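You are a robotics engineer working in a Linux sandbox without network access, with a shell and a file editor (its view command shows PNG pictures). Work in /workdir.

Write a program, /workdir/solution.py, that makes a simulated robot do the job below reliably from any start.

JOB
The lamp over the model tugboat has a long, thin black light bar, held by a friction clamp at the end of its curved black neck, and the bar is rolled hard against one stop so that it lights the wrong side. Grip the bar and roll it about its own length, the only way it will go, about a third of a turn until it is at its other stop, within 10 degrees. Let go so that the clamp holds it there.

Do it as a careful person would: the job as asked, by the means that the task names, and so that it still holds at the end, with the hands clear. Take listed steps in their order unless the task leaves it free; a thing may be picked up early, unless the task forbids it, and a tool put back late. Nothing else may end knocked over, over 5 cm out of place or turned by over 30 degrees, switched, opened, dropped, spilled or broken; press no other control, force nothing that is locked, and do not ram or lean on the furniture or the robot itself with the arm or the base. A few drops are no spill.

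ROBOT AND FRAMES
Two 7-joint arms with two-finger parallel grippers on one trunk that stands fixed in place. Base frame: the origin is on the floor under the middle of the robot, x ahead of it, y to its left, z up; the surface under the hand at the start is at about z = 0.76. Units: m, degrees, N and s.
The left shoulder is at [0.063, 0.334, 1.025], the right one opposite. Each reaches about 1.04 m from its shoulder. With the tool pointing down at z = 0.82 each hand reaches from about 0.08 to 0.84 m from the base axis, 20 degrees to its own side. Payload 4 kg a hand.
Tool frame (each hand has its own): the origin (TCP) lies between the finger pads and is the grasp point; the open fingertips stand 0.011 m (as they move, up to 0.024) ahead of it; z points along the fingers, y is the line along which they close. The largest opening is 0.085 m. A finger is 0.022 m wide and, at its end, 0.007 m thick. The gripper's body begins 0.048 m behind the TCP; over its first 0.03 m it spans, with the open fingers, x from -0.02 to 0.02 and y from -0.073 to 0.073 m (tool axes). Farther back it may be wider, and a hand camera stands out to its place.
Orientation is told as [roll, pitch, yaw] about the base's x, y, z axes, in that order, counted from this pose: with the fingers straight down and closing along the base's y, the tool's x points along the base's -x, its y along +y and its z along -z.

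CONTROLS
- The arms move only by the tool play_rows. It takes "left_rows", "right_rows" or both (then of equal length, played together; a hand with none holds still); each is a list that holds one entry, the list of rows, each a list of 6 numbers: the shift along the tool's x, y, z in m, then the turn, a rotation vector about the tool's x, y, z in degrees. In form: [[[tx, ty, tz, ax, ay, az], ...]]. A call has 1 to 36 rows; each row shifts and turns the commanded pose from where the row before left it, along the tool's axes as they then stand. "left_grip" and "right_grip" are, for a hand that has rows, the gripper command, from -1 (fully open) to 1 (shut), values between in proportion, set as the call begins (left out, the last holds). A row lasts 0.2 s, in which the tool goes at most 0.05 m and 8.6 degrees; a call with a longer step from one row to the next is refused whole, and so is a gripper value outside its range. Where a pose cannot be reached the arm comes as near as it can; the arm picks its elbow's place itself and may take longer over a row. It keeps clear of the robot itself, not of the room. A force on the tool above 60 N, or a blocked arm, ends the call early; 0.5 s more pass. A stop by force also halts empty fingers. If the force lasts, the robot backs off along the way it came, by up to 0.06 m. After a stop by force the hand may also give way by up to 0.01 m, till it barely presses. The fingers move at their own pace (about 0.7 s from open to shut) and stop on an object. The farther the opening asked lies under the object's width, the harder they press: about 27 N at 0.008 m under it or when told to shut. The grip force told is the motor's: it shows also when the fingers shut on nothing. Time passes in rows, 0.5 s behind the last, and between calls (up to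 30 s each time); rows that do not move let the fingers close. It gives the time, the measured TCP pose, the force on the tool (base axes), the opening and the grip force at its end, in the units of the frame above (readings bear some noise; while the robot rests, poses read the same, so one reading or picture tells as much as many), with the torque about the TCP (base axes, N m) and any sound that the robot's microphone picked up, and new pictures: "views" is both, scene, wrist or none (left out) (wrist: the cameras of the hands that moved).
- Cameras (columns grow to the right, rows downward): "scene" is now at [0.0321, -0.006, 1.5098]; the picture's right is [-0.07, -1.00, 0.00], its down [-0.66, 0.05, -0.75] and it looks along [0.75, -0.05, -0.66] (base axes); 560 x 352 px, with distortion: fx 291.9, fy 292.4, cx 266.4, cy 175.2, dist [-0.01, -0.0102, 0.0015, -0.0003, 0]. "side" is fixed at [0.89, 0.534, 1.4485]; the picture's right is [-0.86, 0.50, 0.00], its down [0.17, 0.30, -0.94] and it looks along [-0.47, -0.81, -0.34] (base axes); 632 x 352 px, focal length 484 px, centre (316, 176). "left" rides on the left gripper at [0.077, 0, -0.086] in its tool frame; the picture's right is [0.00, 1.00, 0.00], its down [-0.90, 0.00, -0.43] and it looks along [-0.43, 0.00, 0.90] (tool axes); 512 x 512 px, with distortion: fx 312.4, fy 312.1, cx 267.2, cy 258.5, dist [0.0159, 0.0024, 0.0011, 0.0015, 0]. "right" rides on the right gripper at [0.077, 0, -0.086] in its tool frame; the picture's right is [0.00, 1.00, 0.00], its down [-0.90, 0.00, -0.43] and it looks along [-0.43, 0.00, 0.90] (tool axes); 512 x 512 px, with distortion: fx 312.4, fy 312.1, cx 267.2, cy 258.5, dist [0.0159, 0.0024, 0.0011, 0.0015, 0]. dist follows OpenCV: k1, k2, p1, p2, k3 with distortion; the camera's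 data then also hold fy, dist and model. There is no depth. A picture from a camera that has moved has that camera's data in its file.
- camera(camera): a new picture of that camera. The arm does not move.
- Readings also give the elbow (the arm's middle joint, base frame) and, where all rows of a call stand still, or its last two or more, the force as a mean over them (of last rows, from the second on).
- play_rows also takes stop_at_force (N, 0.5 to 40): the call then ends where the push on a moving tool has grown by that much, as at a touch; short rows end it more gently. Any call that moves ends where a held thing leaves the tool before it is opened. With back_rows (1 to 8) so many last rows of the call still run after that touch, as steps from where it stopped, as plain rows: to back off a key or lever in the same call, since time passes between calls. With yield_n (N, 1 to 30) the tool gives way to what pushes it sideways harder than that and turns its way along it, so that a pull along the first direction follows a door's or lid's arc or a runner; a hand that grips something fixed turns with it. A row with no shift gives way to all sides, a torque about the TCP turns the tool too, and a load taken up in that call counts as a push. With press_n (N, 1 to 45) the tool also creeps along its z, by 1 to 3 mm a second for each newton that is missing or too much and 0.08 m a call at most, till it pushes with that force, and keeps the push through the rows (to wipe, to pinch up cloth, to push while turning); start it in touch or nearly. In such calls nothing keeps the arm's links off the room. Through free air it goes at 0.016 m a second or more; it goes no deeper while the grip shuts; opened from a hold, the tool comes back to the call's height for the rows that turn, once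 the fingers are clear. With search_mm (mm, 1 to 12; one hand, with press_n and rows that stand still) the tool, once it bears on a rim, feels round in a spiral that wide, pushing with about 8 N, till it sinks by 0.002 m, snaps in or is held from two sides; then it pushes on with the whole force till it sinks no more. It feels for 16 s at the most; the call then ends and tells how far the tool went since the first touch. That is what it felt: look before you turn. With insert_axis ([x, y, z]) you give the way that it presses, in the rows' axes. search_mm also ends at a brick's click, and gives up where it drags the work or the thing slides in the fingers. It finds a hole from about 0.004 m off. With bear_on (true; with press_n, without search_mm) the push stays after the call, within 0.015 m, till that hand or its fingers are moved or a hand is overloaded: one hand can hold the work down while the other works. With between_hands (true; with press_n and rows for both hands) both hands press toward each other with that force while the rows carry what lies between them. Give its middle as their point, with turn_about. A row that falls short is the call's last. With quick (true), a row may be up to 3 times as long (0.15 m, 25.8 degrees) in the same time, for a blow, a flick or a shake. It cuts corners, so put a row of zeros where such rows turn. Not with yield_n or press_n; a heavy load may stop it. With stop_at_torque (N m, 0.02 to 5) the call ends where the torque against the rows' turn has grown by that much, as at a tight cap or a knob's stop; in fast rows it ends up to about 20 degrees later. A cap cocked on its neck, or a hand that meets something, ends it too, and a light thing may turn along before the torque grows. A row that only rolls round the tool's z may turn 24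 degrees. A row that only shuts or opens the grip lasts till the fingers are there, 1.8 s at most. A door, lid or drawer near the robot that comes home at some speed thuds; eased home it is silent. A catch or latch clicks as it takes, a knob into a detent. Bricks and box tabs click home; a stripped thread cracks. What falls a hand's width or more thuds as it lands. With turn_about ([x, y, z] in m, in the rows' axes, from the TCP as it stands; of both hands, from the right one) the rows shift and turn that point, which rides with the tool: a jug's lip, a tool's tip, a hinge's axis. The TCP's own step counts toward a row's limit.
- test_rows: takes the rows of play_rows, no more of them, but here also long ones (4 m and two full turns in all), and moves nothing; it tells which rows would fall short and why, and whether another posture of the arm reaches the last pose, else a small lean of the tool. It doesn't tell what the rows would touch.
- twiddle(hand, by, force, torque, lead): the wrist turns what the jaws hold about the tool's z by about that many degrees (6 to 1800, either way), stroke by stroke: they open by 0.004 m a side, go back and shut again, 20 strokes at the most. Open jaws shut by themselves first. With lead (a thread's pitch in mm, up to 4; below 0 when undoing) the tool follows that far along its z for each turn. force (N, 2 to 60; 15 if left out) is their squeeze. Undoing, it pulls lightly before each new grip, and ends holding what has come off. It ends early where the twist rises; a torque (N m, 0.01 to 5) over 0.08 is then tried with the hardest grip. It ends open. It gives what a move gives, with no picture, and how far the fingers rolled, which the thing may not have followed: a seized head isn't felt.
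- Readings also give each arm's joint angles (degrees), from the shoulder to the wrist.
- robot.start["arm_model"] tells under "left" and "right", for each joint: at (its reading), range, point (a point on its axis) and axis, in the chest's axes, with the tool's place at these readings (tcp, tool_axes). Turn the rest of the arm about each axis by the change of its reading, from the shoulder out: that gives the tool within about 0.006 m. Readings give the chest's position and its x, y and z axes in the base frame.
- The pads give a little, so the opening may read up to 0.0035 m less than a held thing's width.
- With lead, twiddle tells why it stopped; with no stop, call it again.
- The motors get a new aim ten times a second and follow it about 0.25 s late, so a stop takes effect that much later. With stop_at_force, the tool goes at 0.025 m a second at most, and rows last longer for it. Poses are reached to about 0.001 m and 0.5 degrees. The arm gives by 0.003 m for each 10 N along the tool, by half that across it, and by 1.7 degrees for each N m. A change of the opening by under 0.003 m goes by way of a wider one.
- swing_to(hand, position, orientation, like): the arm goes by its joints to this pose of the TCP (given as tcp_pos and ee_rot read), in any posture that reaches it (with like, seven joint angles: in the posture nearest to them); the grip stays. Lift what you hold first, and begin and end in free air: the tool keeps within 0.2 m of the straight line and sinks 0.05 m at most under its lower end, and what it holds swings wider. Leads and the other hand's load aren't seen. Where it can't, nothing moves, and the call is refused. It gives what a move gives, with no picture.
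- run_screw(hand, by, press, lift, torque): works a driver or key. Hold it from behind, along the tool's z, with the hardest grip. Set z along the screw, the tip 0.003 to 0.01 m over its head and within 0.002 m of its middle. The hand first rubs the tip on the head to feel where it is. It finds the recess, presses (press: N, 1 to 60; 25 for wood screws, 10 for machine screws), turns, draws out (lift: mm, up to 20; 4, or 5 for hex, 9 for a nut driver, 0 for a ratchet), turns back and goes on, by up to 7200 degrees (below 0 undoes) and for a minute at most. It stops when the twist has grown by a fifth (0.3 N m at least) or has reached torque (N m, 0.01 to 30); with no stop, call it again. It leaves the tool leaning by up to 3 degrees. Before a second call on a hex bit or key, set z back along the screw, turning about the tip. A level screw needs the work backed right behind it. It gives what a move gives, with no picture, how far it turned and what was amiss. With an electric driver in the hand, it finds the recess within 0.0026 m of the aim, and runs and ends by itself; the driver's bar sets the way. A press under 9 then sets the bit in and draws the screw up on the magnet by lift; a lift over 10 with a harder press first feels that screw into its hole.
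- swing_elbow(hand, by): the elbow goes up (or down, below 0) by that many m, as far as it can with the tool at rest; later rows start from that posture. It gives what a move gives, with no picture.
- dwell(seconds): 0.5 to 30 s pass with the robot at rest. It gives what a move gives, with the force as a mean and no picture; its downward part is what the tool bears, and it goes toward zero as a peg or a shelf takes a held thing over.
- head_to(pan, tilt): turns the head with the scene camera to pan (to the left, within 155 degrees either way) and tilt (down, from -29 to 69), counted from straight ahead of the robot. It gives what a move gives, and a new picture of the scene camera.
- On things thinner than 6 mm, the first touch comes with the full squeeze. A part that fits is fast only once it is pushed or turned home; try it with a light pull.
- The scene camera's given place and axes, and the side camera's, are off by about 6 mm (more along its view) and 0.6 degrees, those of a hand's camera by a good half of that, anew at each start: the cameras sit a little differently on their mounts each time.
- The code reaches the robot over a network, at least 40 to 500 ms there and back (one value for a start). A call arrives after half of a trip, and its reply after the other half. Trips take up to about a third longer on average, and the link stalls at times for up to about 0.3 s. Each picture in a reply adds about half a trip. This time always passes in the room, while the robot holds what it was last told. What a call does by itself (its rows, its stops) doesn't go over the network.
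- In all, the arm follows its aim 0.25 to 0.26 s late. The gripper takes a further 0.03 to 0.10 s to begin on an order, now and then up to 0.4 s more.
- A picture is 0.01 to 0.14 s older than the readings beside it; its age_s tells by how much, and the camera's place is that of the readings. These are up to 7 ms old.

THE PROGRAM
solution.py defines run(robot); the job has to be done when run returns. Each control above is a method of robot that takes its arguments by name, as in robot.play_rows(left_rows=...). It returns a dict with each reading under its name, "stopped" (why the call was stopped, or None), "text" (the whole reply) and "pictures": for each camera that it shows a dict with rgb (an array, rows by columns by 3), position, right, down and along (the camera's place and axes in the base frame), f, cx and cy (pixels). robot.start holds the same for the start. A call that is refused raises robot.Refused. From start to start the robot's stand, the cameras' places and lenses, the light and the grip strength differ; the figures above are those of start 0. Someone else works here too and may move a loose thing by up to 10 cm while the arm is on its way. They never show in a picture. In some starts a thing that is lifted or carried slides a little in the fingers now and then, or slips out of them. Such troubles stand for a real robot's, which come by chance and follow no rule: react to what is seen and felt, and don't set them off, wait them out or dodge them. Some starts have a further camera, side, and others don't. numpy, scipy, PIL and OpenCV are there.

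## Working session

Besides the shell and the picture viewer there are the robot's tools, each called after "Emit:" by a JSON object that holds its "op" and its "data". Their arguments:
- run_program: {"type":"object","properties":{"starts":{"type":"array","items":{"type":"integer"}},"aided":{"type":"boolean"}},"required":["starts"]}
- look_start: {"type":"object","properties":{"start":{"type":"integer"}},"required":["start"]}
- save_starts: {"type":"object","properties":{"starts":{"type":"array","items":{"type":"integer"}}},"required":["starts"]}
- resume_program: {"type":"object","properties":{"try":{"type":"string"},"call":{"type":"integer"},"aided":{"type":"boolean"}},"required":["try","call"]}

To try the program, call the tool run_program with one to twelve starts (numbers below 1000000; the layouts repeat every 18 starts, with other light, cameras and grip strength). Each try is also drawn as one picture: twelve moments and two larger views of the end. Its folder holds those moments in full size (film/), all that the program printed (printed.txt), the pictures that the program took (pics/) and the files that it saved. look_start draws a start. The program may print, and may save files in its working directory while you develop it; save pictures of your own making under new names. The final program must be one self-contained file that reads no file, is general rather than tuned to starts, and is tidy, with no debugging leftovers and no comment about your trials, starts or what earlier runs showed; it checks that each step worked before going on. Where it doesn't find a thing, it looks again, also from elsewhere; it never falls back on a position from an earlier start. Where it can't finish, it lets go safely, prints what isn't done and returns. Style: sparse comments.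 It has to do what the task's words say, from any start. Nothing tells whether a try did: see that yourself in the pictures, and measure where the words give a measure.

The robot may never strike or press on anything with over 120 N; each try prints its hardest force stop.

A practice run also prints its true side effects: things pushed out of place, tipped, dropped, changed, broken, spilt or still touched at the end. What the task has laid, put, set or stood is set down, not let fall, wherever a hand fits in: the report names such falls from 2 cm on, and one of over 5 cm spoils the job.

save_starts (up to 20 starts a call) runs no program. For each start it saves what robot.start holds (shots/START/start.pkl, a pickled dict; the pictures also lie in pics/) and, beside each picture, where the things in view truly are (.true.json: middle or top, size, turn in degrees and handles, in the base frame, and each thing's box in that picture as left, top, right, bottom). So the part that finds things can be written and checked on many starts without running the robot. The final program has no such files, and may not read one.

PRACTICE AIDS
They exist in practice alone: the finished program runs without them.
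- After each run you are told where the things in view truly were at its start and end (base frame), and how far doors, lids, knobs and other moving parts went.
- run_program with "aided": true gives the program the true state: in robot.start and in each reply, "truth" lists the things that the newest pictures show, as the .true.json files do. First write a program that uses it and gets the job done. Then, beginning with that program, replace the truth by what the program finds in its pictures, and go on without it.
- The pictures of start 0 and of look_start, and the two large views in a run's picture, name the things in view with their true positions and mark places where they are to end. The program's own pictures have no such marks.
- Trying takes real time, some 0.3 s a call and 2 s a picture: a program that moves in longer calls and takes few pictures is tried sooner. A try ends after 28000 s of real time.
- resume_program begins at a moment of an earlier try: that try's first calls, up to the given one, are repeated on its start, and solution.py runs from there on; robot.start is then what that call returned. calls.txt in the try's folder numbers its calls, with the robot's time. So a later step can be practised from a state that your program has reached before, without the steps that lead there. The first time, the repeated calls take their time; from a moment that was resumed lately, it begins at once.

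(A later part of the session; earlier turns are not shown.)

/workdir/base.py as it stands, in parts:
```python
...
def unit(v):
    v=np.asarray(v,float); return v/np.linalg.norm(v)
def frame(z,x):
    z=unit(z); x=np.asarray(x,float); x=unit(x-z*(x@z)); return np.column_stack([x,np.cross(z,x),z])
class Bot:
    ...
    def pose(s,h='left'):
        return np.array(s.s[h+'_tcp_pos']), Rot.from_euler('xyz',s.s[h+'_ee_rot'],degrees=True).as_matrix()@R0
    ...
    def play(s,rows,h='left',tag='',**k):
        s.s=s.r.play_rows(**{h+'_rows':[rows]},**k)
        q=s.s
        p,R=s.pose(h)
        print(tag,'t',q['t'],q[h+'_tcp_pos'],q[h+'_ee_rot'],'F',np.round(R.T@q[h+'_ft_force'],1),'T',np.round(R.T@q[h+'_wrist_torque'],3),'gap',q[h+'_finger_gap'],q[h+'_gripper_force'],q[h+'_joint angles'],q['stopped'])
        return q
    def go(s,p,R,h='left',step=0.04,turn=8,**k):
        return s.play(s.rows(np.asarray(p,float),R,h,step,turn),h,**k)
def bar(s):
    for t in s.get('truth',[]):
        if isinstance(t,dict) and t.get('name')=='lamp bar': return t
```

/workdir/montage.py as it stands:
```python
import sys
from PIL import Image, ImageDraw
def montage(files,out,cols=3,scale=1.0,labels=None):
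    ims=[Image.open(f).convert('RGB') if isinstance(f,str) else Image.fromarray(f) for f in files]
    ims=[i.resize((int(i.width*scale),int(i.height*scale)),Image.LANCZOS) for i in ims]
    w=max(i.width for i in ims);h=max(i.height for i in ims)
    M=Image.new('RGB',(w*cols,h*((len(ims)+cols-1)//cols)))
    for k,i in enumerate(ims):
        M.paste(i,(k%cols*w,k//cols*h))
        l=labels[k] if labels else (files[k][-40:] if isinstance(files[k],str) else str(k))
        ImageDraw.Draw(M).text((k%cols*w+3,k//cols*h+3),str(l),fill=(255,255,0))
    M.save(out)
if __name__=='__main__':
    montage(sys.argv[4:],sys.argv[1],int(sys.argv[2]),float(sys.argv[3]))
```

View /workdir/runs/002_start8/film.png

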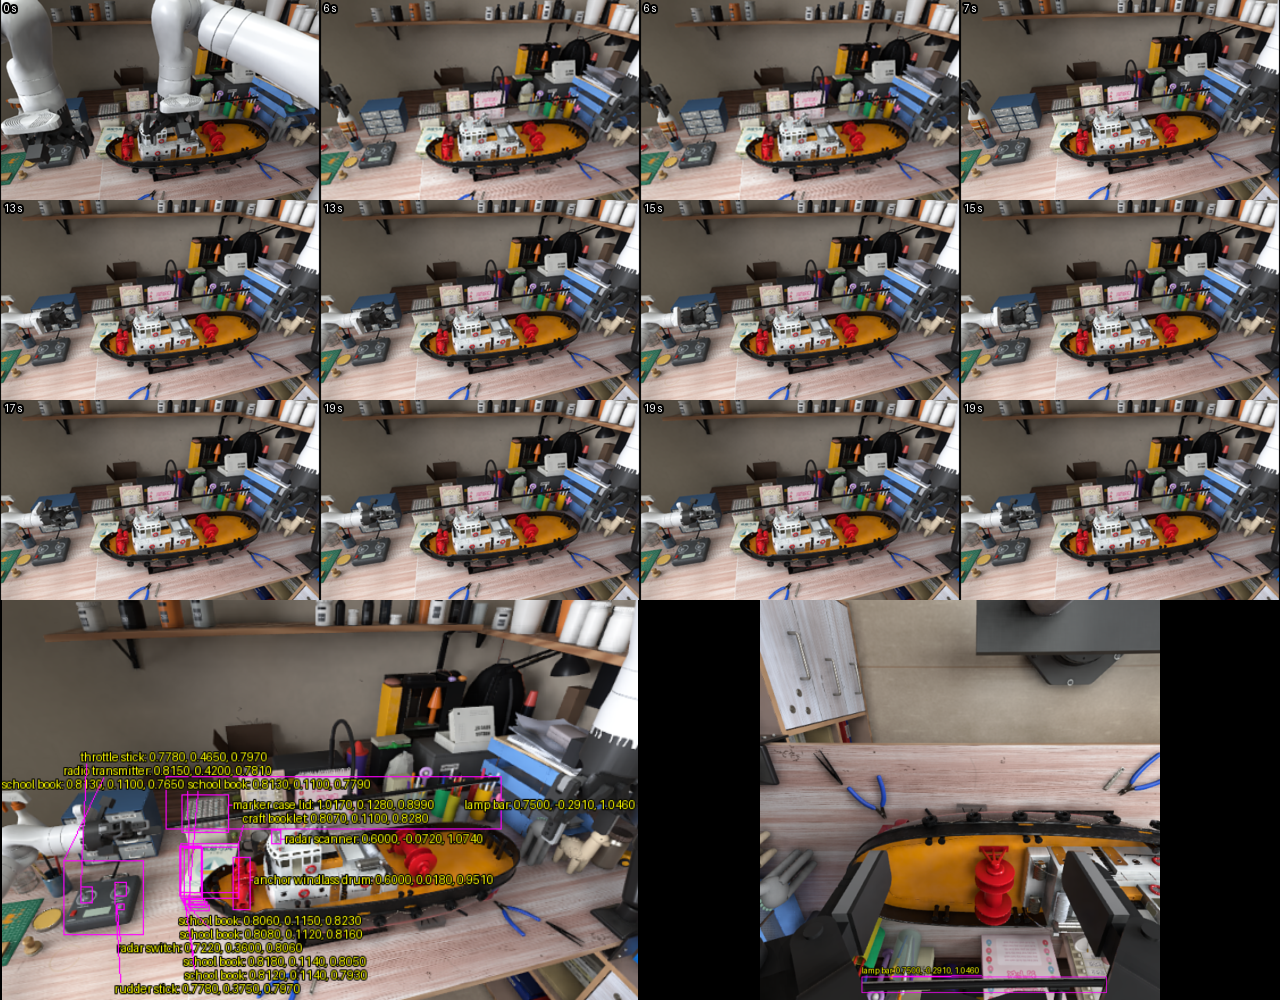

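View /workdir/m1.png

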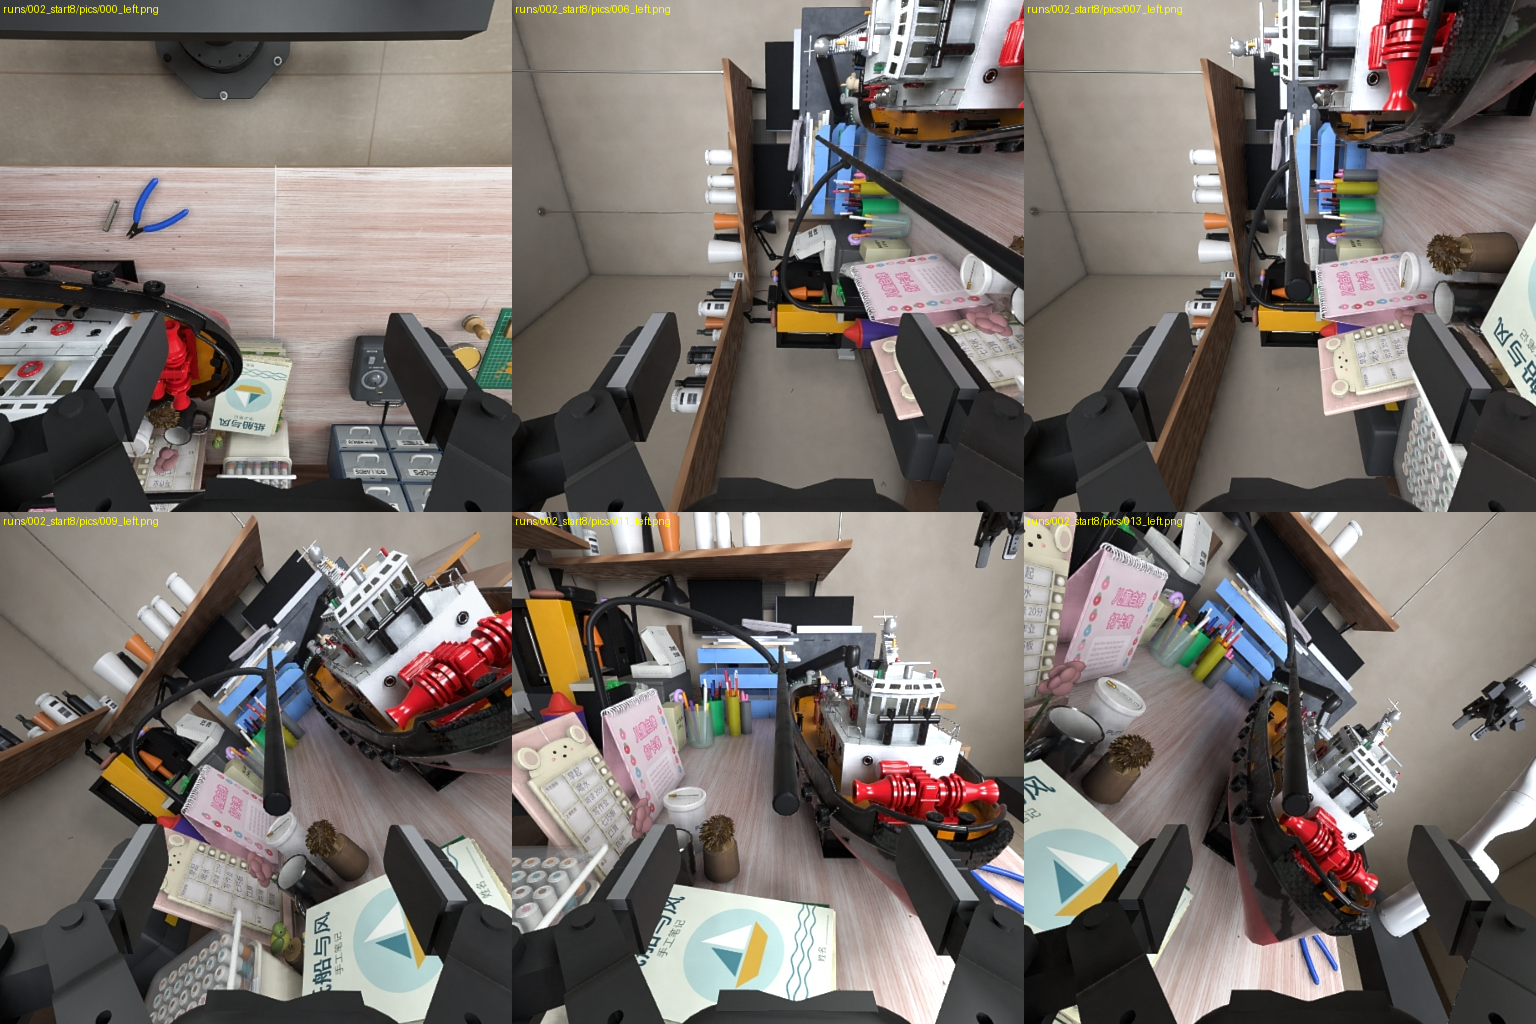

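```bash
cd /workdir; cat > kin.py <<'E'
from base import *
from scipy.optimize import least_squares
s=pickle.load(open('shots/0/start.pkl','rb'))
M=s['arm_model']['left']; C=np.array(s['chest position'])
def fk(q,M=M):
    R=np.eye(3);t=np.zeros(3);pts=[]
    for i in range(7):
        p=np.array(M['point'][i]);pts.append(R@p+t+C)
        Ri=Rot.from_rotvec(unit(M['axis'][i])*np.radians(q[i]-M['at'][i])).as_matrix()
        t=R@(p-Ri@p)+t;R=R@Ri
    return R@M['tcp']+t+C,R@np.array(M['tool_axes']).T,np.array(pts)
rg=np.array(M['range'])
def ik(p,R,q0):
    def f(q):
        a,b,_=fk(q);return np.r_[(a-p)*1000,np.degrees(Rot.from_matrix(R.T@b).as_rotvec())*3,(q-q0)*0.01]
    r=least_squares(f,np.clip(q0,rg[:,0]+1,rg[:,1]-1),bounds=(rg[:,0],rg[:,1]))
    return r.x,np.linalg.norm(r.fun[:6])
def cone(th,el,sg):
    a=unit([0,-1,0.02]);th,el=np.radians([th,el]);out=np.array([-np.cos(el),0,np.sin(el)])
    return frame(a*np.cos(th)-out*np.sin(th),sg*(out*np.cos(th)+a*np.sin(th)))
if __name__=='__main__':
  print(fk([-25.0, 92.0, -98.2, 22.2, 7.3, 93.1, 43.7])[0])
  for P in ([0.8,0.17,1.037],[0.75,0.07,1.037]):
    for sg in (1,-1):
      for th in (30,45,60,90):
        q=np.array([0,30,-30,60,0,80,90.*sg]);print(P,sg,th)
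        for el in (60,30,0):
            q,e=ik(np.array(P),cone(th,el,sg),q);print('   ',el,np.round(q),round(e,1),np.round(fk(q)[2][3],2))
E
python3 kin.py
python3 - <<'E'
from PIL import Image
im=Image.open('/workdir/runs/002_start8/pics/007_left.png').crop((200,120,340,320)).resize((700,1000),Image.LANCZOS).point(lambda v:255*(v/255)**0.6);im.save('/workdir/m1.png')
E
```

```text
[0.7490451  0.2274252  1.03518152]
[0.8, 0.17, 1.037] 1 30
    60 [-23.  67. -49.  41. -22.  66. 119.] 0.0 [0.41 0.48 1.2 ]
    30 [-35.  72. -67.  64. -19.  39. 154.] 0.0 [0.38 0.56 1.16]
    0 [-39.  93. -94.  71.   8.  28. 175.] 0.0 [0.38 0.6  1.01]
[0.8, 0.17, 1.037] 1 45
    60 [-20.  56. -42.  51. -15.  56. 110.] 0.0 [0.38 0.46 1.26]
    30 [-37.  64. -69.  79.  -5.  16. 136.] 0.0 [0.36 0.56 1.21]
    0 [-42.  91. -90.  89.  20.  -2. 160.] 0.0 [0.37 0.62 1.03]
[0.8, 0.17, 1.037] 1 60
    60 [-12.  48. -32.  55.  -7.  51.  97.] 0.0 [0.36 0.4  1.31]
    30 [-29.  50. -53.  88.   6.  -1. 110.] 0.0 [0.33 0.49 1.3 ]
    0 [-32.  66. -57. 100.  29. -41. 120.] 0.0 [0.38 0.54 1.2 ]
[0.8, 0.17, 1.037] 1 90
    60 [ 11.  45. -10.  49.  18.  58.  67.] 0.0 [0.35 0.28 1.32]
    30 [  2.  38. -27.  89. 105.  30. -14.] 0.0 [0.32 0.33 1.36]
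    0 [ -1.  53. -33. 103. 160.  71. -57.] 0.0 [0.39 0.34 1.28]
[0.8, 0.17, 1.037] -1 30
    60 [-23.  67. -49.  41. -22.  66. -61.] 0.0 [0.41 0.48 1.2 ]
    30 [-35.  72. -67.  64. -19.  39. -26.] 0.0 [0.38 0.56 1.16]
    0 [-39.  89. -87.  71.  -9.  28.   7.] 0.0 [0.38 0.6  1.04]
[0.8, 0.17, 1.037] -1 45
    60 [-20.  56. -42.  51. -15.  56. -70.] 0.0 [0.38 0.46 1.26]
    30 [-37.  64. -69.  79.  -5.  16. -44.] 0.0 [0.36 0.56 1.21]
    0 [-42.  91. -90.  89.  20.  -2. -20.] 0.0 [0.37 0.62 1.03]
[0.8, 0.17, 1.037] -1 60
    60 [-12.  48. -32.  55.  -7.  50. -83.] 0.0 [0.36 0.4  1.31]
    30 [-29.  50. -53.  88.   6.  -1. -70.] 0.0 [0.33 0.49 1.3 ]
    0 [-32.  66. -57. 100.  29. -41. -60.] 0.0 [0.38 0.54 1.2 ]
[0.8, 0.17, 1.037] -1 90
    60 [  11.   45.  -10.   49.   18.   58. -113.] 0.0 [0.35 0.28 1.32]
    30 [  39.   37.   33.   91.    7.   -1. -121.] 0.0 [0.26 0.17 1.36]
    0 [  49.   55.   45.  105.  -19.  -51. -116.] 0.0 [0.29 0.07 1.26]
[0.75, 0.07, 1.037] 1 30
    60 [-22.  61. -54.  62. -22.  47. 119.] 0.0 [0.4  0.47 1.23]
    30 [-32.  72. -75.  80. -11.  20. 147.] 0.0 [0.39 0.55 1.16]
    0 [-35.  92. -92.  86.   8.   9. 173.] 0.0 [0.4  0.58 1.01]
[0.75, 0.07, 1.037] 1 45
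    60 [-16.  50. -44.  66. -15.  41. 105.] 0.0 [0.37 0.43 1.3 ]
    30 [-30.  59. -67.  91.   2.   0. 123.] 0.0 [0.37 0.52 1.24]
    0 [-33.  79. -75. 100.  31. -25. 136.] 0.0 [0.4  0.56 1.11]
[0.75, 0.07, 1.037] 1 60
    60 [ -4.  42. -30.  67.  -6.  40.  88.] 0.0 [0.34 0.36 1.34]
    30 [-12.  40. -39.  97.   6. -12.  95.] 0.0 [0.32 0.39 1.35]
    0 [ -9.  53. -36. 108.  17. -59. 109.] 0.0 [0.39 0.39 1.28]
[0.75, 0.07, 1.037] 1 90
    60 [22. 43. -8. 53. 22. 59. 55.] 0.0 [0.32 0.23 1.34]
    30 [ 26.  35.  -8.  90.  94.  31. -19.] 0.0 [0.28 0.23 1.37]
    0 [ 27.  48. -11. 103. 144.  70. -68.] 0.0 [0.34 0.19 1.31]
[0.75, 0.07, 1.037] -1 30
    60 [-22.  61. -54.  62. -22.  47. -61.] 0.0 [0.4  0.47 1.23]
    30 [-32.  72. -75.  80. -11.  20. -33.] 0.0 [0.39 0.55 1.16]
    0 [-35.  92. -92.  86.   8.   9.  -7.] 0.0 [0.4  0.58 1.01]
[0.75, 0.07, 1.037] -1 45
    60 [-16.  50. -44.  66. -15.  41. -75.] 0.0 [0.37 0.43 1.3 ]
    30 [-30.  59. -67.  91.   2.   0. -57.] 0.0 [0.37 0.52 1.24]
    0 [-33.  79. -75. 100.  31. -25. -44.] 0.0 [0.4  0.56 1.11]
[0.75, 0.07, 1.037] -1 60
    60 [ -4.  42. -30.  67.  -6.  40. -92.] 0.0 [0.34 0.36 1.34]
    30 [-12.  40. -39.  97.   6. -12. -85.] 0.0 [0.32 0.39 1.35]
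    0 [ -9.  53. -36. 108.  17. -59. -71.] 0.0 [0.39 0.39 1.28]
[0.75, 0.07, 1.037] -1 90
    60 [  22.   43.   -8.   53.   22.   59. -125.] 0.0 [0.32 0.23 1.34]
    30 [  60.   41.   48.   92.   15.    4. -141.] 0.0 [0.21 0.09 1.34]
    0 [  75.   72.   74.  105.  -21.  -32. -141.] 0.0 [ 0.17 -0.06  1.15]
```

View /workdir/m1.png

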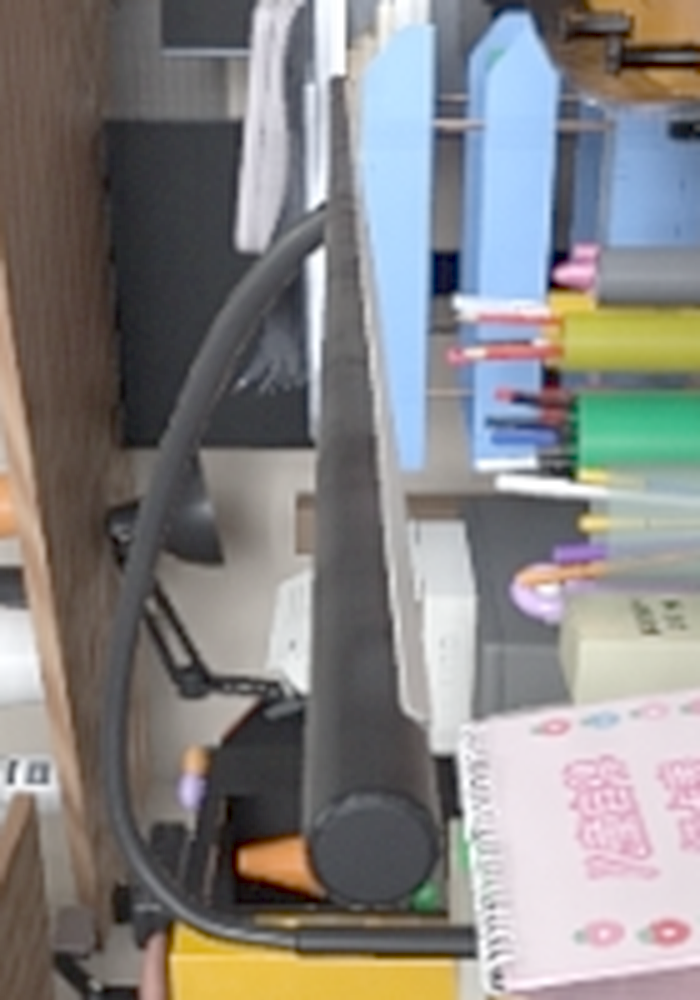

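```bash
cd /workdir; cat > vis.py <<'E'
import numpy as np, json, cv2
from PIL import Image
def load(f):
    f=f.replace('.png','')
    d={k:(np.array(v) if isinstance(v,list) else v) for k,v in json.load(open(f+'.json')).items()}
    d['rgb']=np.array(Image.open(f+'.png').convert('RGB'));return d
def K(p): return np.array([[p['f'],0,p['cx']],[0,p.get('fy',p['f']),p['cy']],[0,0,1]])
def ray(p,uv):
    n=cv2.undistortPoints(np.array(uv,float).reshape(-1,1,2),K(p),np.array(p.get('dist',np.zeros(5)),float)).reshape(-1,2)
    r=n[:,:1]*p['right']+n[:,1:]*p['down']+p['along'];return r/np.linalg.norm(r,axis=1,keepdims=True)
E
python3 - <<'E'
from vis import *
p=load('runs/002_start8/pics/007_left');print({k:v for k,v in p.items() if k!='rgb'})
for uv in ([274.5,288.5],[283,263]):
  r=ray(p,uv)[0];t=(0.75-p['position'][0])/r[0];print(p['position']+t*r,25*t/p['f'])
E
cat base.py > solution.py; cat >> solution.py <<'E'
def cone(a,th,el,sg=1):
    th,el=np.radians([th,el]);out=np.array([-np.cos(el),0,np.sin(el)]);out=unit(out-a*(a@out))
    return frame(a*np.cos(th)-out*np.sin(th),sg*(out*np.cos(th)+a*np.sin(th)))
def run(robot):
    b=Bot(robot)
    t=bar(robot.start)
    c=np.array(t['centre']); a=unit([0,-1,0.022])
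    P=c-a*0.41
    TH=45
    R=cone(a,TH,55)
    b.go(P-R[:,2]*0.15+[0,0,0.05],R,views='wrist')
    b.go(P-R[:,2]*0.05,R,views='wrist',left_grip=0)
    b.go(P,R,step=0.015,views='wrist')
    Z=[[0]*6]
    b.play(Z*4)
    q=b.play(Z*5,left_grip=1,views='wrist'); print(q['text'])
    def turn(d,n=1,**k):
        p,R=b.pose()
        q=b.play([[0,0,0,*map(float,R.T@a*d/n)]]*n+Z*3,**k)
        print('    >>> turn',d,'bar',bar(q)['now'],'torque',round(a@q['left_wrist_torque'],3))
        return q
    for i in range(3): turn(-2)
    for i in range(5): turn(2)
    for i in range(5): q=turn(10,2)
    print(q['text'])
    for k in range(2):
        b.play(Z*4,left_grip=0,views='wrist')
        b.go(P,cone(a,TH,55))
        b.play(Z*5,left_grip=1,views='wrist')
        for i in range(8 if k==0 else 7): q=turn(6,2)
    for i in range(3): turn(-1)
    b.play(Z*4,left_grip=0,views='wrist')
    p,R=b.pose()
    b.go(P-R[:,2]*0.1,R,views='both')
E
```

```text
{'position': array([0.6733, 0.3154, 1.0328]), 'right': array([ 5.000e-04, -2.010e-02, -9.998e-01]), 'down': array([ 0.9022,  0.4311, -0.0082]), 'along': array([ 0.4311, -0.9021,  0.0183]), 'f': 312.4, 'cx': 267.2, 'cy': 258.5, 'fy': 312.1, 'dist': array([0.0159, 0.0024, 0.0011, 0.0015, 0.    ]), 'model': 'radial', 'age_s': 0.033}
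[0.75       0.18783684 1.03193703] 0.011911723660679815
[0.75       0.16050662 1.02721001] 0.013839132323043877
```

Emit:
{"op": "run_program", "data": {"starts": [1], "aided": true}}

```text
start 1: the program ran to its end; ended at 78 s after 44 calls; force stops 0; side effects: none; picture: runs/003_start1/film.png
truly, at the start (base frame, m): lamp bar middle [0.8, -0.241, 1.046], turned to -60.0 degrees (shut -60.0, open 60.0); radar scanner middle [0.65, -0.022, 1.074], turned to 0.0 degrees (shut 0.0, open 360.0); deckhouse middle [0.65, -0.149, 1.022], turned -90.0 degrees; tyre fender middle [0.515, -0.237, 0.89], turned to -0.0 degrees (shut 0.0, open 70.0); tyre fender middle [0.523, -0.134, 0.887], turned to -0.0 degrees (shut 0.0, open 70.0); tyre fender middle [0.55, 0.035, 0.899], turned to -0.0 degrees (shut 0.0, open 70.0); tyre fender middle [0.512, -0.326, 0.898], turned to -0.0 degrees (shut 0.0, open 70.0); tyre fender middle [0.536, -0.039, 0.892], turned to -0.0 degrees (shut 0.0, open 70.0); anchor windlass drum middle [0.65, 0.068, 0.951], turned to 0.0 degrees (shut 0.0, open 360.0)
truly, at the end (base frame, m): lamp bar middle [0.8, -0.241, 1.046], turned to 57.7 degrees (shut -60.0, open 60.0); anchor windlass drum middle [0.65, 0.068, 0.951], turned to 0.0 degrees (shut 0.0, open 360.0); tyre fender middle [0.75, 0.035, 0.899], turned to -0.0 degrees (shut 0.0, open 70.0); craft booklet middle [0.857, 0.16, 0.828], turned -101.0 degrees; school book middle [0.856, 0.165, 0.823], turned -99.0 degrees; radar scanner middle [0.65, -0.022, 1.074], turned to 0.0 degrees (shut 0.0, open 360.0); school book middle [0.858, 0.162, 0.816], turned -96.0 degrees; school book middle [0.868, 0.164, 0.805], turned -93.0 degrees; school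 book middle [0.862, 0.164, 0.793], turned -92.0 degrees; radar switch middle [0.772, 0.41, 0.806], turned to -12.0 degrees (shut -12.0, open 12.0); tyre fender middle [0.55, 0.035, 0.899], turned to -0.0 degrees (shut 0.0, open 70.0); school book middle [0.863, 0.16, 0.779], turned -90.0 degrees; marker case handle middle [1.006, 0.178, 0.892], turned to 0.0 degrees (shut -58.0, open 45.0); school book middle [0.863, 0.16, 0.765], turned -89.0 degrees; rudder stick middle [0.828, 0.425, 0.797], turned to 0.0 degrees (shut -28.0, open 28.0); art marker middle [1.012, 0.234, 0.832], turned -90.0 degrees
truly, parts that move: lamp bar turns from -60 (shut) to 60 (open) degrees: -60 at the start, -60 to 60 on the way, 57.7 at the end; radar scanner turns from 0 (shut) to 360 (open) degrees: 0 at the start, 0 to 0 on the way, 0 at the end; tyre fender turns from 0 (shut) to 70 (open) degrees: -0 at the start, -0 to -0 on the way, -0 at the end; tyre fender turns from 0 (shut) to 70 (open) degrees: -0 at the start, -0 to -0 on the way, -0 at the end; tyre fender turns from 0 (shut) to 70 (open) degrees: -0 at the start, -0 to -0 on the way, -0 at the end; tyre fender turns from 0 (shut) to 70 (open) degrees: -0 at the start, -0 to -0 on the way, -0 at the end; tyre fender turns from 0 (shut) to 70 (open) degrees: -0 at the start, -0 to -0 on the way, -0 at the end; anchor windlass drum turns from 0 (shut) to 360 (open) degrees: 0 at the start, 0 to 0 on the way, 0 at the end
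109.1] None
 t 58.8 [0.7992, 0.1687, 1.0377] [-45.5, 36.7, 60.0] F [0.4 0.6 0. ] T [-0.094 -0.046  0.036] gap 0.0133 38.6 [-25.9, 58.7, -55.1, 57.2, -4.3, 47.2, 109.1] None
 t 60.4 [0.7991, 0.1687, 1.0376] [-51.9, 33.4, 56.5] F [0.4 0.9 0. ] T [-0.083 -0.139 -0.027] gap 0.0133 39.0 [-29.1, 58.8, -58.4, 64.0, -4.2, 38.5, 114.8] None
    >>> turn 6 bar 48.4 torque -0.079
 t 62.0 [0.799, 0.1687, 1.0376] [-57.5, 29.9, 53.7] F [ 1.6  1.1 -2.4] T [ 0.043 -0.01   0.126] gap 0.0133 38.9 [-31.9, 59.8, -61.9, 69.6, -3.6, 30.8, 120.3] None
    >>> turn 6 bar 54.3 torque 0.119
 t 63.6 [0.799, 0.1687, 1.0375] [-62.8, 26.5, 51.3] F [ 0.1  0.1 -0.8] T [-0.149  0.006 -0.247] gap 0.0133 38.5 [-34.5, 61.9, -65.9, 74.3, -2.4, 23.6, 125.8] None
    >>> turn 6 bar 60.0 torque -0.279
 t 65.2 [0.7998, 0.1688, 1.037] [-67.7, 22.6, 49.2] F [-0.1 -2.4  0.6] T [-0.156  0.055  0.123] gap 0.0133 38.4 [-36.7, 64.9, -69.8, 78.2, -0.2, 17.3, 131.2] None
    >>> turn 6 bar 60.0 torque -0.023
 t 66.8 [0.8003, 0.1688, 1.0368] [-72.5, 18.6, 47.5] F [-0.4 -0.5  0.4] T [-0.298 -0.007 -0.1  ] gap 0.0133 39.1 [-38.5, 68.9, -74.0, 81.6, 2.9, 11.4, 136.6] None
    >>> turn 6 bar 60.0 torque -0.281
 t 68.5 [0.8001, 0.1688, 1.0368] [-77.5, 14.2, 46.3] F [ 0.3 -0.7 -0.4] T [-0.264 -0.127  0.123] gap 0.0128 38.7 [-40.0, 73.7, -78.2, 84.7, 7.0, 5.7, 141.9] None
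    >>> turn 6 bar 60.0 torque -0.099
 t 70.1 [0.7998, 0.1688, 1.0369] [-81.5, 10.2, 45.5] F [-0.4 -0.2 -0.5] T [-0.082  0.007 -0.284] gap 0.0128 39.1 [-40.9, 78.3, -81.7, 86.6, 11.3, 2.2, 146.5] None
    >>> turn 6 bar 60.0 torque -0.259
 t 71.5 [0.7998, 0.1688, 1.0369] [-81.1, 10.5, 45.5] F [-0.2 -0.5 -0.8] T [-0.089  0.03   0.227] gap 0.0128 39.0 [-40.9, 77.8, -81.3, 86.4, 10.9, 2.5, 146.0] None
    >>> turn -1 bar 59.5 torque 0.098
 t 72.9 [0.7998, 0.1688, 1.0369] [-80.2, 11.6, 45.7] F [ 1.1 -0.7  0.7] T [-0.231  0.14   0.349] gap 0.0128 38.4 [-40.7, 76.8, -80.6, 86.0, 10.0, 3.3, 144.8] None
    >>> turn -1 bar 58.4 torque 0.085
 t 74.3 [0.7998, 0.1688, 1.0369] [-79.7, 12.0, 45.7] F [ 2.1  0.4 -2. ] T [-0.049  0.101  0.241] gap 0.0128 39.2 [-40.6, 76.2, -80.2, 85.7, 9.5, 4.0, 144.2] None
    >>> turn -1 bar 57.9 torque 0.137
 t 76.1 [0.8004, 0.1687, 1.0378] [-79.6, 12.1, 46.2] F [ 0.1 -0.   0.6] T [-0.002  0.01   0.002] gap 0.0424 0.0 [-40.4, 75.8, -79.8, 85.9, 9.3, 3.3, 143.8] None
 t 77.5 [0.7296, 0.2414, 1.055] [-79.6, 12.0, 46.3] F [-0.6  0.3  0.6] T [ 0.002 -0.01  -0.002] gap 0.0424 0.0 [-54.9, 74.1, -84.0, 97.6, 10.7, 5.5, 142.8] None
```

```bash
cd /workdir; cat runs/003_start1/printed.txt | grep -v '^right_\|^chest' | sed 's/\(gap [0-9.]* [0-9.]*\) \[[^]]*\]/\1/' | head -100; python3 montage.py m1.png 4 0.9 runs/003_start1/pics/0{01,02,03,05}_left.png $(ls runs/003_start1/pics/*left.png | tail -5 | sed 2d)
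```

```text
 t 3.8 [0.7375, 0.2771, 1.1719] [-45.6, 36.6, 59.5] F [-0.2 -0.   0.7] T [-0.01   0.008 -0.018] gap 0.0852 0.1 None
 t 6.0 [0.7819, 0.2054, 1.0644] [-45.6, 36.6, 59.5] F [-0.6  0.5  0.2] T [-0.012  0.037  0.038] gap 0.0434 0.1 None
 t 7.4 [0.8003, 0.1692, 1.0375] [-45.2, 36.2, 60.2] F [ 0.2 -0.1 -0.9] T [-0.036 -0.002  0.035] gap 0.0434 0.1 None
 t 8.9 [0.8002, 0.1693, 1.0379] [-45.3, 36.2, 60.1] F [ 0.7 -0.5 -0.2] T [ 0.013 -0.031 -0.026] gap 0.0434 0.0 None
 t 10.9 [0.7998, 0.1692, 1.0374] [-45.3, 36.2, 60.1] F [ 1.7  1.9 -1.3] T [ 0.246 -0.109 -0.197] gap 0.0129 38.6 None
t: 10.9
left_tcp_pos: [0.7998, 0.1692, 1.0374]
left_ee_rot: [-45.3, 36.2, 60.1]
left_ft_force: [-2.8, -0.3, 0.7]
left_mean force: [-1.86, -0.08, 0.29]
left_wrist_torque: [-0.09, -0.03, 0.32]
left_finger_gap: 0.0129
left_gripper_force: 38.6
left_joint angles: [1.4, 48.8, 16.5, 58.8, -71.5, 67.5, 138.5]
left_elbow: [0.3779, 0.3263, 1.3016]
left joints allow a turn about the tool's z of: [40.0, -310.0]
head pan, tilt: [-6.2, 43.2]
 t 12.3 [0.7999, 0.1691, 1.0372] [-43.3, 37.1, 61.3] F [ 0.2  1.6 -0.5] T [0.233 0.096 0.204] gap 0.0129 38.8 None
    >>> turn -2 bar -60.0 torque 0.309
 t 14.5 [0.8, 0.1691, 1.0371] [-41.0, 38.1, 62.6] F [ 1.3  2.7 -1.5] T [-0.084  0.16   0.262] gap 0.0129 38.9 None
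    >>> turn -2 bar -60.0 torque 0.124
 t 15.9 [0.8001, 0.1691, 1.037] [-39.2, 38.7, 63.8] F [ 0.7  1.6 -1.6] T [ 0.335 -0.043  0.051] gap 0.0129 38.9 None
    >>> turn -2 bar -60.0 torque 0.274
 t 17.3 [0.8, 0.1691, 1.037] [-40.6, 38.2, 63.0] F [-0.8  2.9 -3.3] T [0.064 0.07  0.09 ] gap 0.0129 38.5 None
    >>> turn 2 bar -58.7 torque 0.109
 t 18.7 [0.8001, 0.1691, 1.037] [-43.1, 37.2, 61.4] F [-0.   2.2 -2.1] T [ 0.014 -0.108 -0.039] gap 0.0129 38.5 None
    >>> turn 2 bar -56.4 torque -0.018
 t 20.1 [0.8, 0.1691, 1.0369] [-45.1, 36.3, 60.3] F [-2.1 -1.5 -1.2] T [-0.287  0.124  0.139] gap 0.0129 38.1 None
    >>> turn 2 bar -54.7 torque -0.107
 t 21.5 [0.8, 0.1691, 1.0369] [-47.4, 35.3, 59.0] F [-2.2 -1.  -1.5] T [0.155 0.022 0.03 ] gap 0.0129 38.8 None
    >>> turn 2 bar -52.6 torque 0.131
 t 22.9 [0.8, 0.1691, 1.0369] [-49.6, 34.2, 57.7] F [-1.5 -0.2 -2.1] T [-0.122 -0.065 -0.033] gap 0.0129 39.2 None
    >>> turn 2 bar -50.5 torque -0.11
 t 24.5 [0.8, 0.1691, 1.0369] [-59.1, 28.5, 52.9] F [-0.9 -2.2 -0.6] T [-0.095  0.168 -0.093] gap 0.0129 39.3 None
    >>> turn 10 bar -40.7 torque -0.133
 t 29.6 [0.7998, 0.1692, 1.037] [-67.7, 22.1, 49.7] F [-0.4  0.9 -4.2] T [-0.024  0.009  0.18 ] gap 0.0129 38.6 None
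    >>> turn 10 bar -31.0 torque 0.108
 t 31.2 [0.7998, 0.1692, 1.0369] [-75.6, 15.7, 47.2] F [-1.   1.2 -4.1] T [ 0.232  0.232 -0.098] gap 0.0129 38.5 None
    >>> turn 10 bar -21.6 torque 0.097
 t 32.8 [0.7998, 0.1691, 1.0369] [-83.2, 8.5, 45.8] F [-1.2  0.  -4.2] T [-0.256  0.029  0.285] gap 0.0129 39.1 None
    >>> turn 10 bar -11.7 torque 0.018
 t 34.4 [0.7997, 0.169, 1.0368] [-90.3, 1.6, 45.4] F [-1.4 -0.5 -1.7] T [0.061 0.133 0.147] gap 0.0129 38.4 None
    >>> turn 10 bar -2.1 torque 0.147
t: 34.4
left_tcp_pos: [0.7997, 0.169, 1.0368]
left_ee_rot: [-90.3, 1.6, 45.4]
left_ft_force: [-0.2, 2.2, 0.5]
left_mean force: [-0.38, 2.3, 0.12]
left_wrist_torque: [0.06, -0.15, -0.13]
left_finger_gap: 0.0129
left_gripper_force: 38.4
left_joint angles: [-41.6, 89.9, -89.4, 89.1, 17.4, -3.1, 160.8]
left_elbow: [0.368, 0.6167, 1.0323]
left joints allow a turn about the tool's z of: [100.0, -360.0]
head pan, tilt: [-6.2, 43.2]
 t 36.2 [0.7998, 0.1681, 1.0368] [-90.2, 1.7, 45.4] F [-0.3 -0.5  0.3] T [-0.    0.01 -0.  ] gap 0.0427 0.1 None
 t 38.3 [0.8001, 0.1698, 1.0373] [-45.5, 36.4, 59.9] F [-1.1  0.6 -0.1] T [0.022 0.053 0.005] gap 0.0427 0.1 None
 t 40.3 [0.7997, 0.1697, 1.0372] [-45.4, 36.3, 59.8] F [-0.4  0.6 -0.3] T [0.012 0.08  0.001] gap 0.0135 39.1 None
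 t 41.9 [0.7997, 0.1697, 1.0371] [-51.8, 33.2, 56.2] F [-2.1  0.4 -1.7] T [ 0.038  0.101 -0.164] gap 0.0135 38.8 None
    >>> turn 6 bar 3.8 torque -0.089
 t 43.5 [0.7997, 0.1697, 1.0371] [-57.5, 29.9, 53.2] F [-0.5  0.9 -4. ] T [-0.142 -0.029  0.109] gap 0.0135 38.7 None
    >>> turn 6 bar 9.4 torque -0.022
 t 45.1 [0.7997, 0.1697, 1.0371] [-62.7, 26.1, 50.8] F [-1.4  0.9 -3.5] T [ 0.039  0.038 -0.08 ] gap 0.0135 39.0 None
    >>> turn 6 bar 15.1 torque -0.03
 t 46.7 [0.7997, 0.1697, 1.037] [-67.8, 22.3, 48.9] F [-0.8  1.1 -3.3] T [-0.229 -0.059  0.182] gap 0.0135 38.6 None
    >>> turn 6 bar 20.5 torque -0.032
 t 48.3 [0.7997, 0.1697, 1.037] [-72.6, 18.2, 47.3] F [ 0.6  1.4 -2.7] T [-0.101 -0.004 -0.027] gap 0.0135 39.4 None
    >>> turn 6 bar 26.2 torque -0.09
 t 49.9 [0.7996, 0.1695, 1.0371] [-77.0, 14.3, 46.7] F [ 1.3  0.8 -1.7] T [-0.064  0.099 -0.179] gap 0.0135 38.9 None
    >>> turn 6 bar 31.0 torque -0.171
 t 51.5 [0.7997, 0.1695, 1.037] [-81.8, 9.8, 45.7] F [ 1.2  0.1 -3.4] T [0.047 0.215 0.13 ] gap 0.0135 38.6 None
    >>> turn 6 bar 36.9 torque 0.125
 t 53.1 [0.7997, 0.1696, 1.037] [-85.9, 5.8, 45.1] F [ 1.5  0.3 -2.2] T [-0.1    0.078 -0.101] gap 0.0135 38.9 None
    >>> turn 6 bar 42.1 torque -0.142
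 t 54.9 [0.8006, 0.1694, 1.037] [-85.9, 5.8, 45.0] F [-0.2  0.1  0.7] T [0.013 0.01  0.015] gap 0.0426 0.0 None
 t 56.8 [0.7993, 0.1692, 1.0378] [-45.5, 36.8, 60.1] F [ 0.1 -0.2  0.2] T [0.021 0.026 0.049] gap 0.0426 0.1 None
 t 58.8 [0.7992, 0.1687, 1.0377] [-45.5, 36.7, 60.0] F [0.4 0.6 0. ] T [-0.094 -0.046  0.036] gap 0.0133 38.6 None
 t 60.4 [0.7991, 0.1687, 1.0376] [-51.9, 33.4, 56.5] F [0.4 0.9 0. ] T [-0.083 -0.139 -0.027] gap 0.0133 39.0 None
    >>> turn 6 bar 48.4 torque -0.079
 t 62.0 [0.799, 0.1687, 1.0376] [-57.5, 29.9, 53.7] F [ 1.6  1.1 -2.4] T [ 0.043 -0.01   0.126] gap 0.0133 38.9 None
    >>> turn 6 bar 54.3 torque 0.119
 t 63.6 [0.799, 0.1687, 1.0375] [-62.8, 26.5, 51.3] F [ 0.1  0.1 -0.8] T [-0.149  0.006 -0.247] gap 0.0133 38.5 None
    >>> turn 6 bar 60.0 torque -0.279
 t 65.2 [0.7998, 0.1688, 1.037] [-67.7, 22.6, 49.2] F [-0.1 -2.4  0.6] T [-0.156  0.055  0.123] gap 0.0133 38.4 None
    >>> turn 6 bar 60.0 torque -0.023
 t 66.8 [0.8003, 0.1688, 1.0368] [-72.5, 18.6, 47.5] F [-0.4 -0.5  0.4] T [-0.298 -0.007 -0.1  ] gap 0.0133 39.1 None
    >>> turn 6 bar 60.0 torque -0.281
 t 68.5 [0.8001, 0.1688, 1.0368] [-77.5, 14.2, 46.3] F [ 0.3 -0.7 -0.4] T [-0.264 -0.127  0.123] gap 0.0128 38.7 None
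    >>> turn 6 bar 60.0 torque -0.099
 t 70.1 [0.7998, 0.1688, 1.0369] [-81.5, 10.2, 45.5] F [-0.4 -0.2 -0.5] T [-0.082  0.007 -0.284] gap 0.0128 39.1 None
    >>> turn 6 bar 60.0 torque -0.259
 t 71.5 [0.7998, 0.1688, 1.0369] [-81.1, 10.5, 45.5] F [-0.2 -0.5 -0.8] T [-0.089  0.03   0.227] gap 0.0128 39.0 None
    >>> turn -1 bar 59.5 torque 0.098
 t 72.9 [0.7998, 0.1688, 1.0369] [-80.2, 11.6, 45.7] F [ 1.1 -0.7  0.7] T [-0.231  0.14   0.349] gap 0.0128 38.4 None
    >>> turn -1 bar 58.4 torque 0.085
 t 74.3 [0.7998, 0.1688, 1.0369] [-79.7, 12.0, 45.7] F [ 2.1  0.4 -2. ] T [-0.049  0.101  0.241] gap 0.0128 39.2 None
    >>> turn -1 bar 57.9 torque 0.137
 t 76.1 [0.8004, 0.1687, 1.0378] [-79.6, 12.1, 46.2] F [ 0.1 -0.   0.6] T [-0.002  0.01   0.002] gap 0.0424 0.0 None
 t 77.5 [0.7296, 0.2414, 1.055] [-79.6, 12.0, 46.3] F [-0.6  0.3  0.6] T [ 0.002 -0.01  -0.002] gap 0.0424 0.0 NoneTraceback (most recent call last):
  File "/workdir/montage.py", line 14, in <module>
    montage(sys.argv[4:],sys.argv[1],int(sys.argv[2]),float(sys.argv[3]))
    ~~~~~~~^^^^^^^^^^^^^^^^^^^^^^^^^^^^^^^^^^^^^^^^^^^^^^^^^^^^^^^^^^^^^^
  File "/workdir/montage.py", line 4, in montage
    ims=[Image.open(f).convert('RGB') if isinstance(f,str) else Image.fromarray(f) for f in files]
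         ~~~~~~~~~~^^^
    fp = builtins.open(filename, "rb")
FileNotFoundError: [Errno 2] No such file or directory: 'runs/003_start1/pics/003_left.png'
```

View /workdir/m1.png

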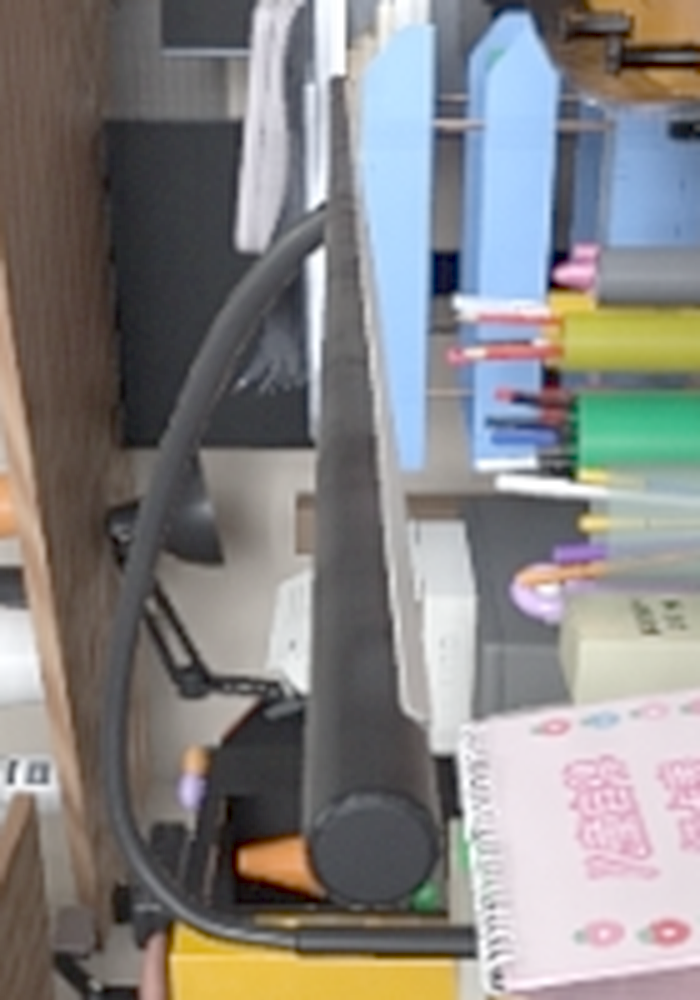

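```bash
cd /workdir; ls runs/003_start1/pics/*left.png | tr '\n' ' '; head -8 runs/003_start1/calls.txt | cut -c1-200; python3 montage.py m1.png 4 0.9 $(ls runs/003_start1/pics/*left.png | sed -n '2p;3p;4p;5p;6p;8p;10p;11p')
cat base.py > solution.py; cat >> solution.py <<'E'
def cone(a,th,el,sg=1):
    th,el=np.radians([th,el]);out=np.array([-np.cos(el),0,np.sin(el)]);out=unit(out-a*(a@out))
    return frame(a*np.cos(th)-out*np.sin(th),sg*(out*np.cos(th)+a*np.sin(th)))
def run(robot):
    b=Bot(robot)
    t=bar(robot.start)
    c=np.array(t['centre']); a=unit([0,-1,0.022])
    P=c-a*0.41
    TH=45
    R=cone(a,TH,55)
    b.go(P-R[:,2]*0.15+[0,0,0.05],R)
    b.go(P-R[:,2]*0.05,R,left_grip=0)
    b.go(P,R,step=0.015)
    Z=[[0]*6]
    def feel(n=16):
        v=[]
        for i in range(n):
            q=robot.dwell(seconds=0.5); v.append(a@q['left_wrist_torque'])
        print('    FEEL t',q['t'],np.round(v,2),round(np.mean(v),3),round(np.std(v),3),bar(q)['now'])
    feel(8)
    q=b.play(Z*5,left_grip=1)
    feel()
    print(robot.dwell(seconds=3)['text'])
    print(robot.camera(camera='left')['text'])
    def turn(d,n=1,**k):
        p,R=b.pose()
        q=b.play([[0,0,0,*map(float,R.T@a*d/n)]]*n,**k)
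        print('    >>> turn',d,'went',round(np.degrees(Rot.from_matrix(b.pose()[1]@R.T).as_rotvec()@a),1),'bar',bar(q)['now'],'torque',round(a@q['left_wrist_torque'],3))
        return q
    turn(-8,8,stop_at_torque=0.12);feel()
    turn(8,8,stop_at_torque=0.12);feel()
    turn(45,15,stop_at_torque=0.12);feel()
    for k in range(2):
        b.play(Z*4,left_grip=0)
        b.go(P,cone(a,TH,55))
        b.play(Z*5,left_grip=1)
        turn(50,20,stop_at_torque=0.12);feel()
    turn(4,2);feel(32)
    b.play(Z*4,left_grip=0)
    b.go(P,cone(a,TH,55))
    b.play(Z*5,left_grip=0.74)
    turn(10,10,stop_at_torque=0.06);feel()
    b.play(Z*4,left_grip=0)
    p,R=b.pose()
    b.go(P-R[:,2]*0.1,R)
E
```

```text
runs/003_start1/pics/000_left.png runs/003_start1/pics/001_left.png runs/003_start1/pics/002_left.png runs/003_start1/pics/004_left.png runs/003_start1/pics/006_left.png runs/003_start1/pics/024_left.png runs/003_start1/pics/027_left.png runs/003_start1/pics/038_left.png runs/003_start1/pics/041_left.png runs/003_start1/pics/055_left.png runs/003_start1/pics/056_left.png 1 3.8 s play_rows
2 6.0 s play_rows
3 7.4 s play_rows
4 8.9 s play_rows
5 10.9 s play_rows
6 12.3 s play_rows
7 14.5 s play_rows
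8 15.9 s play_rows
```

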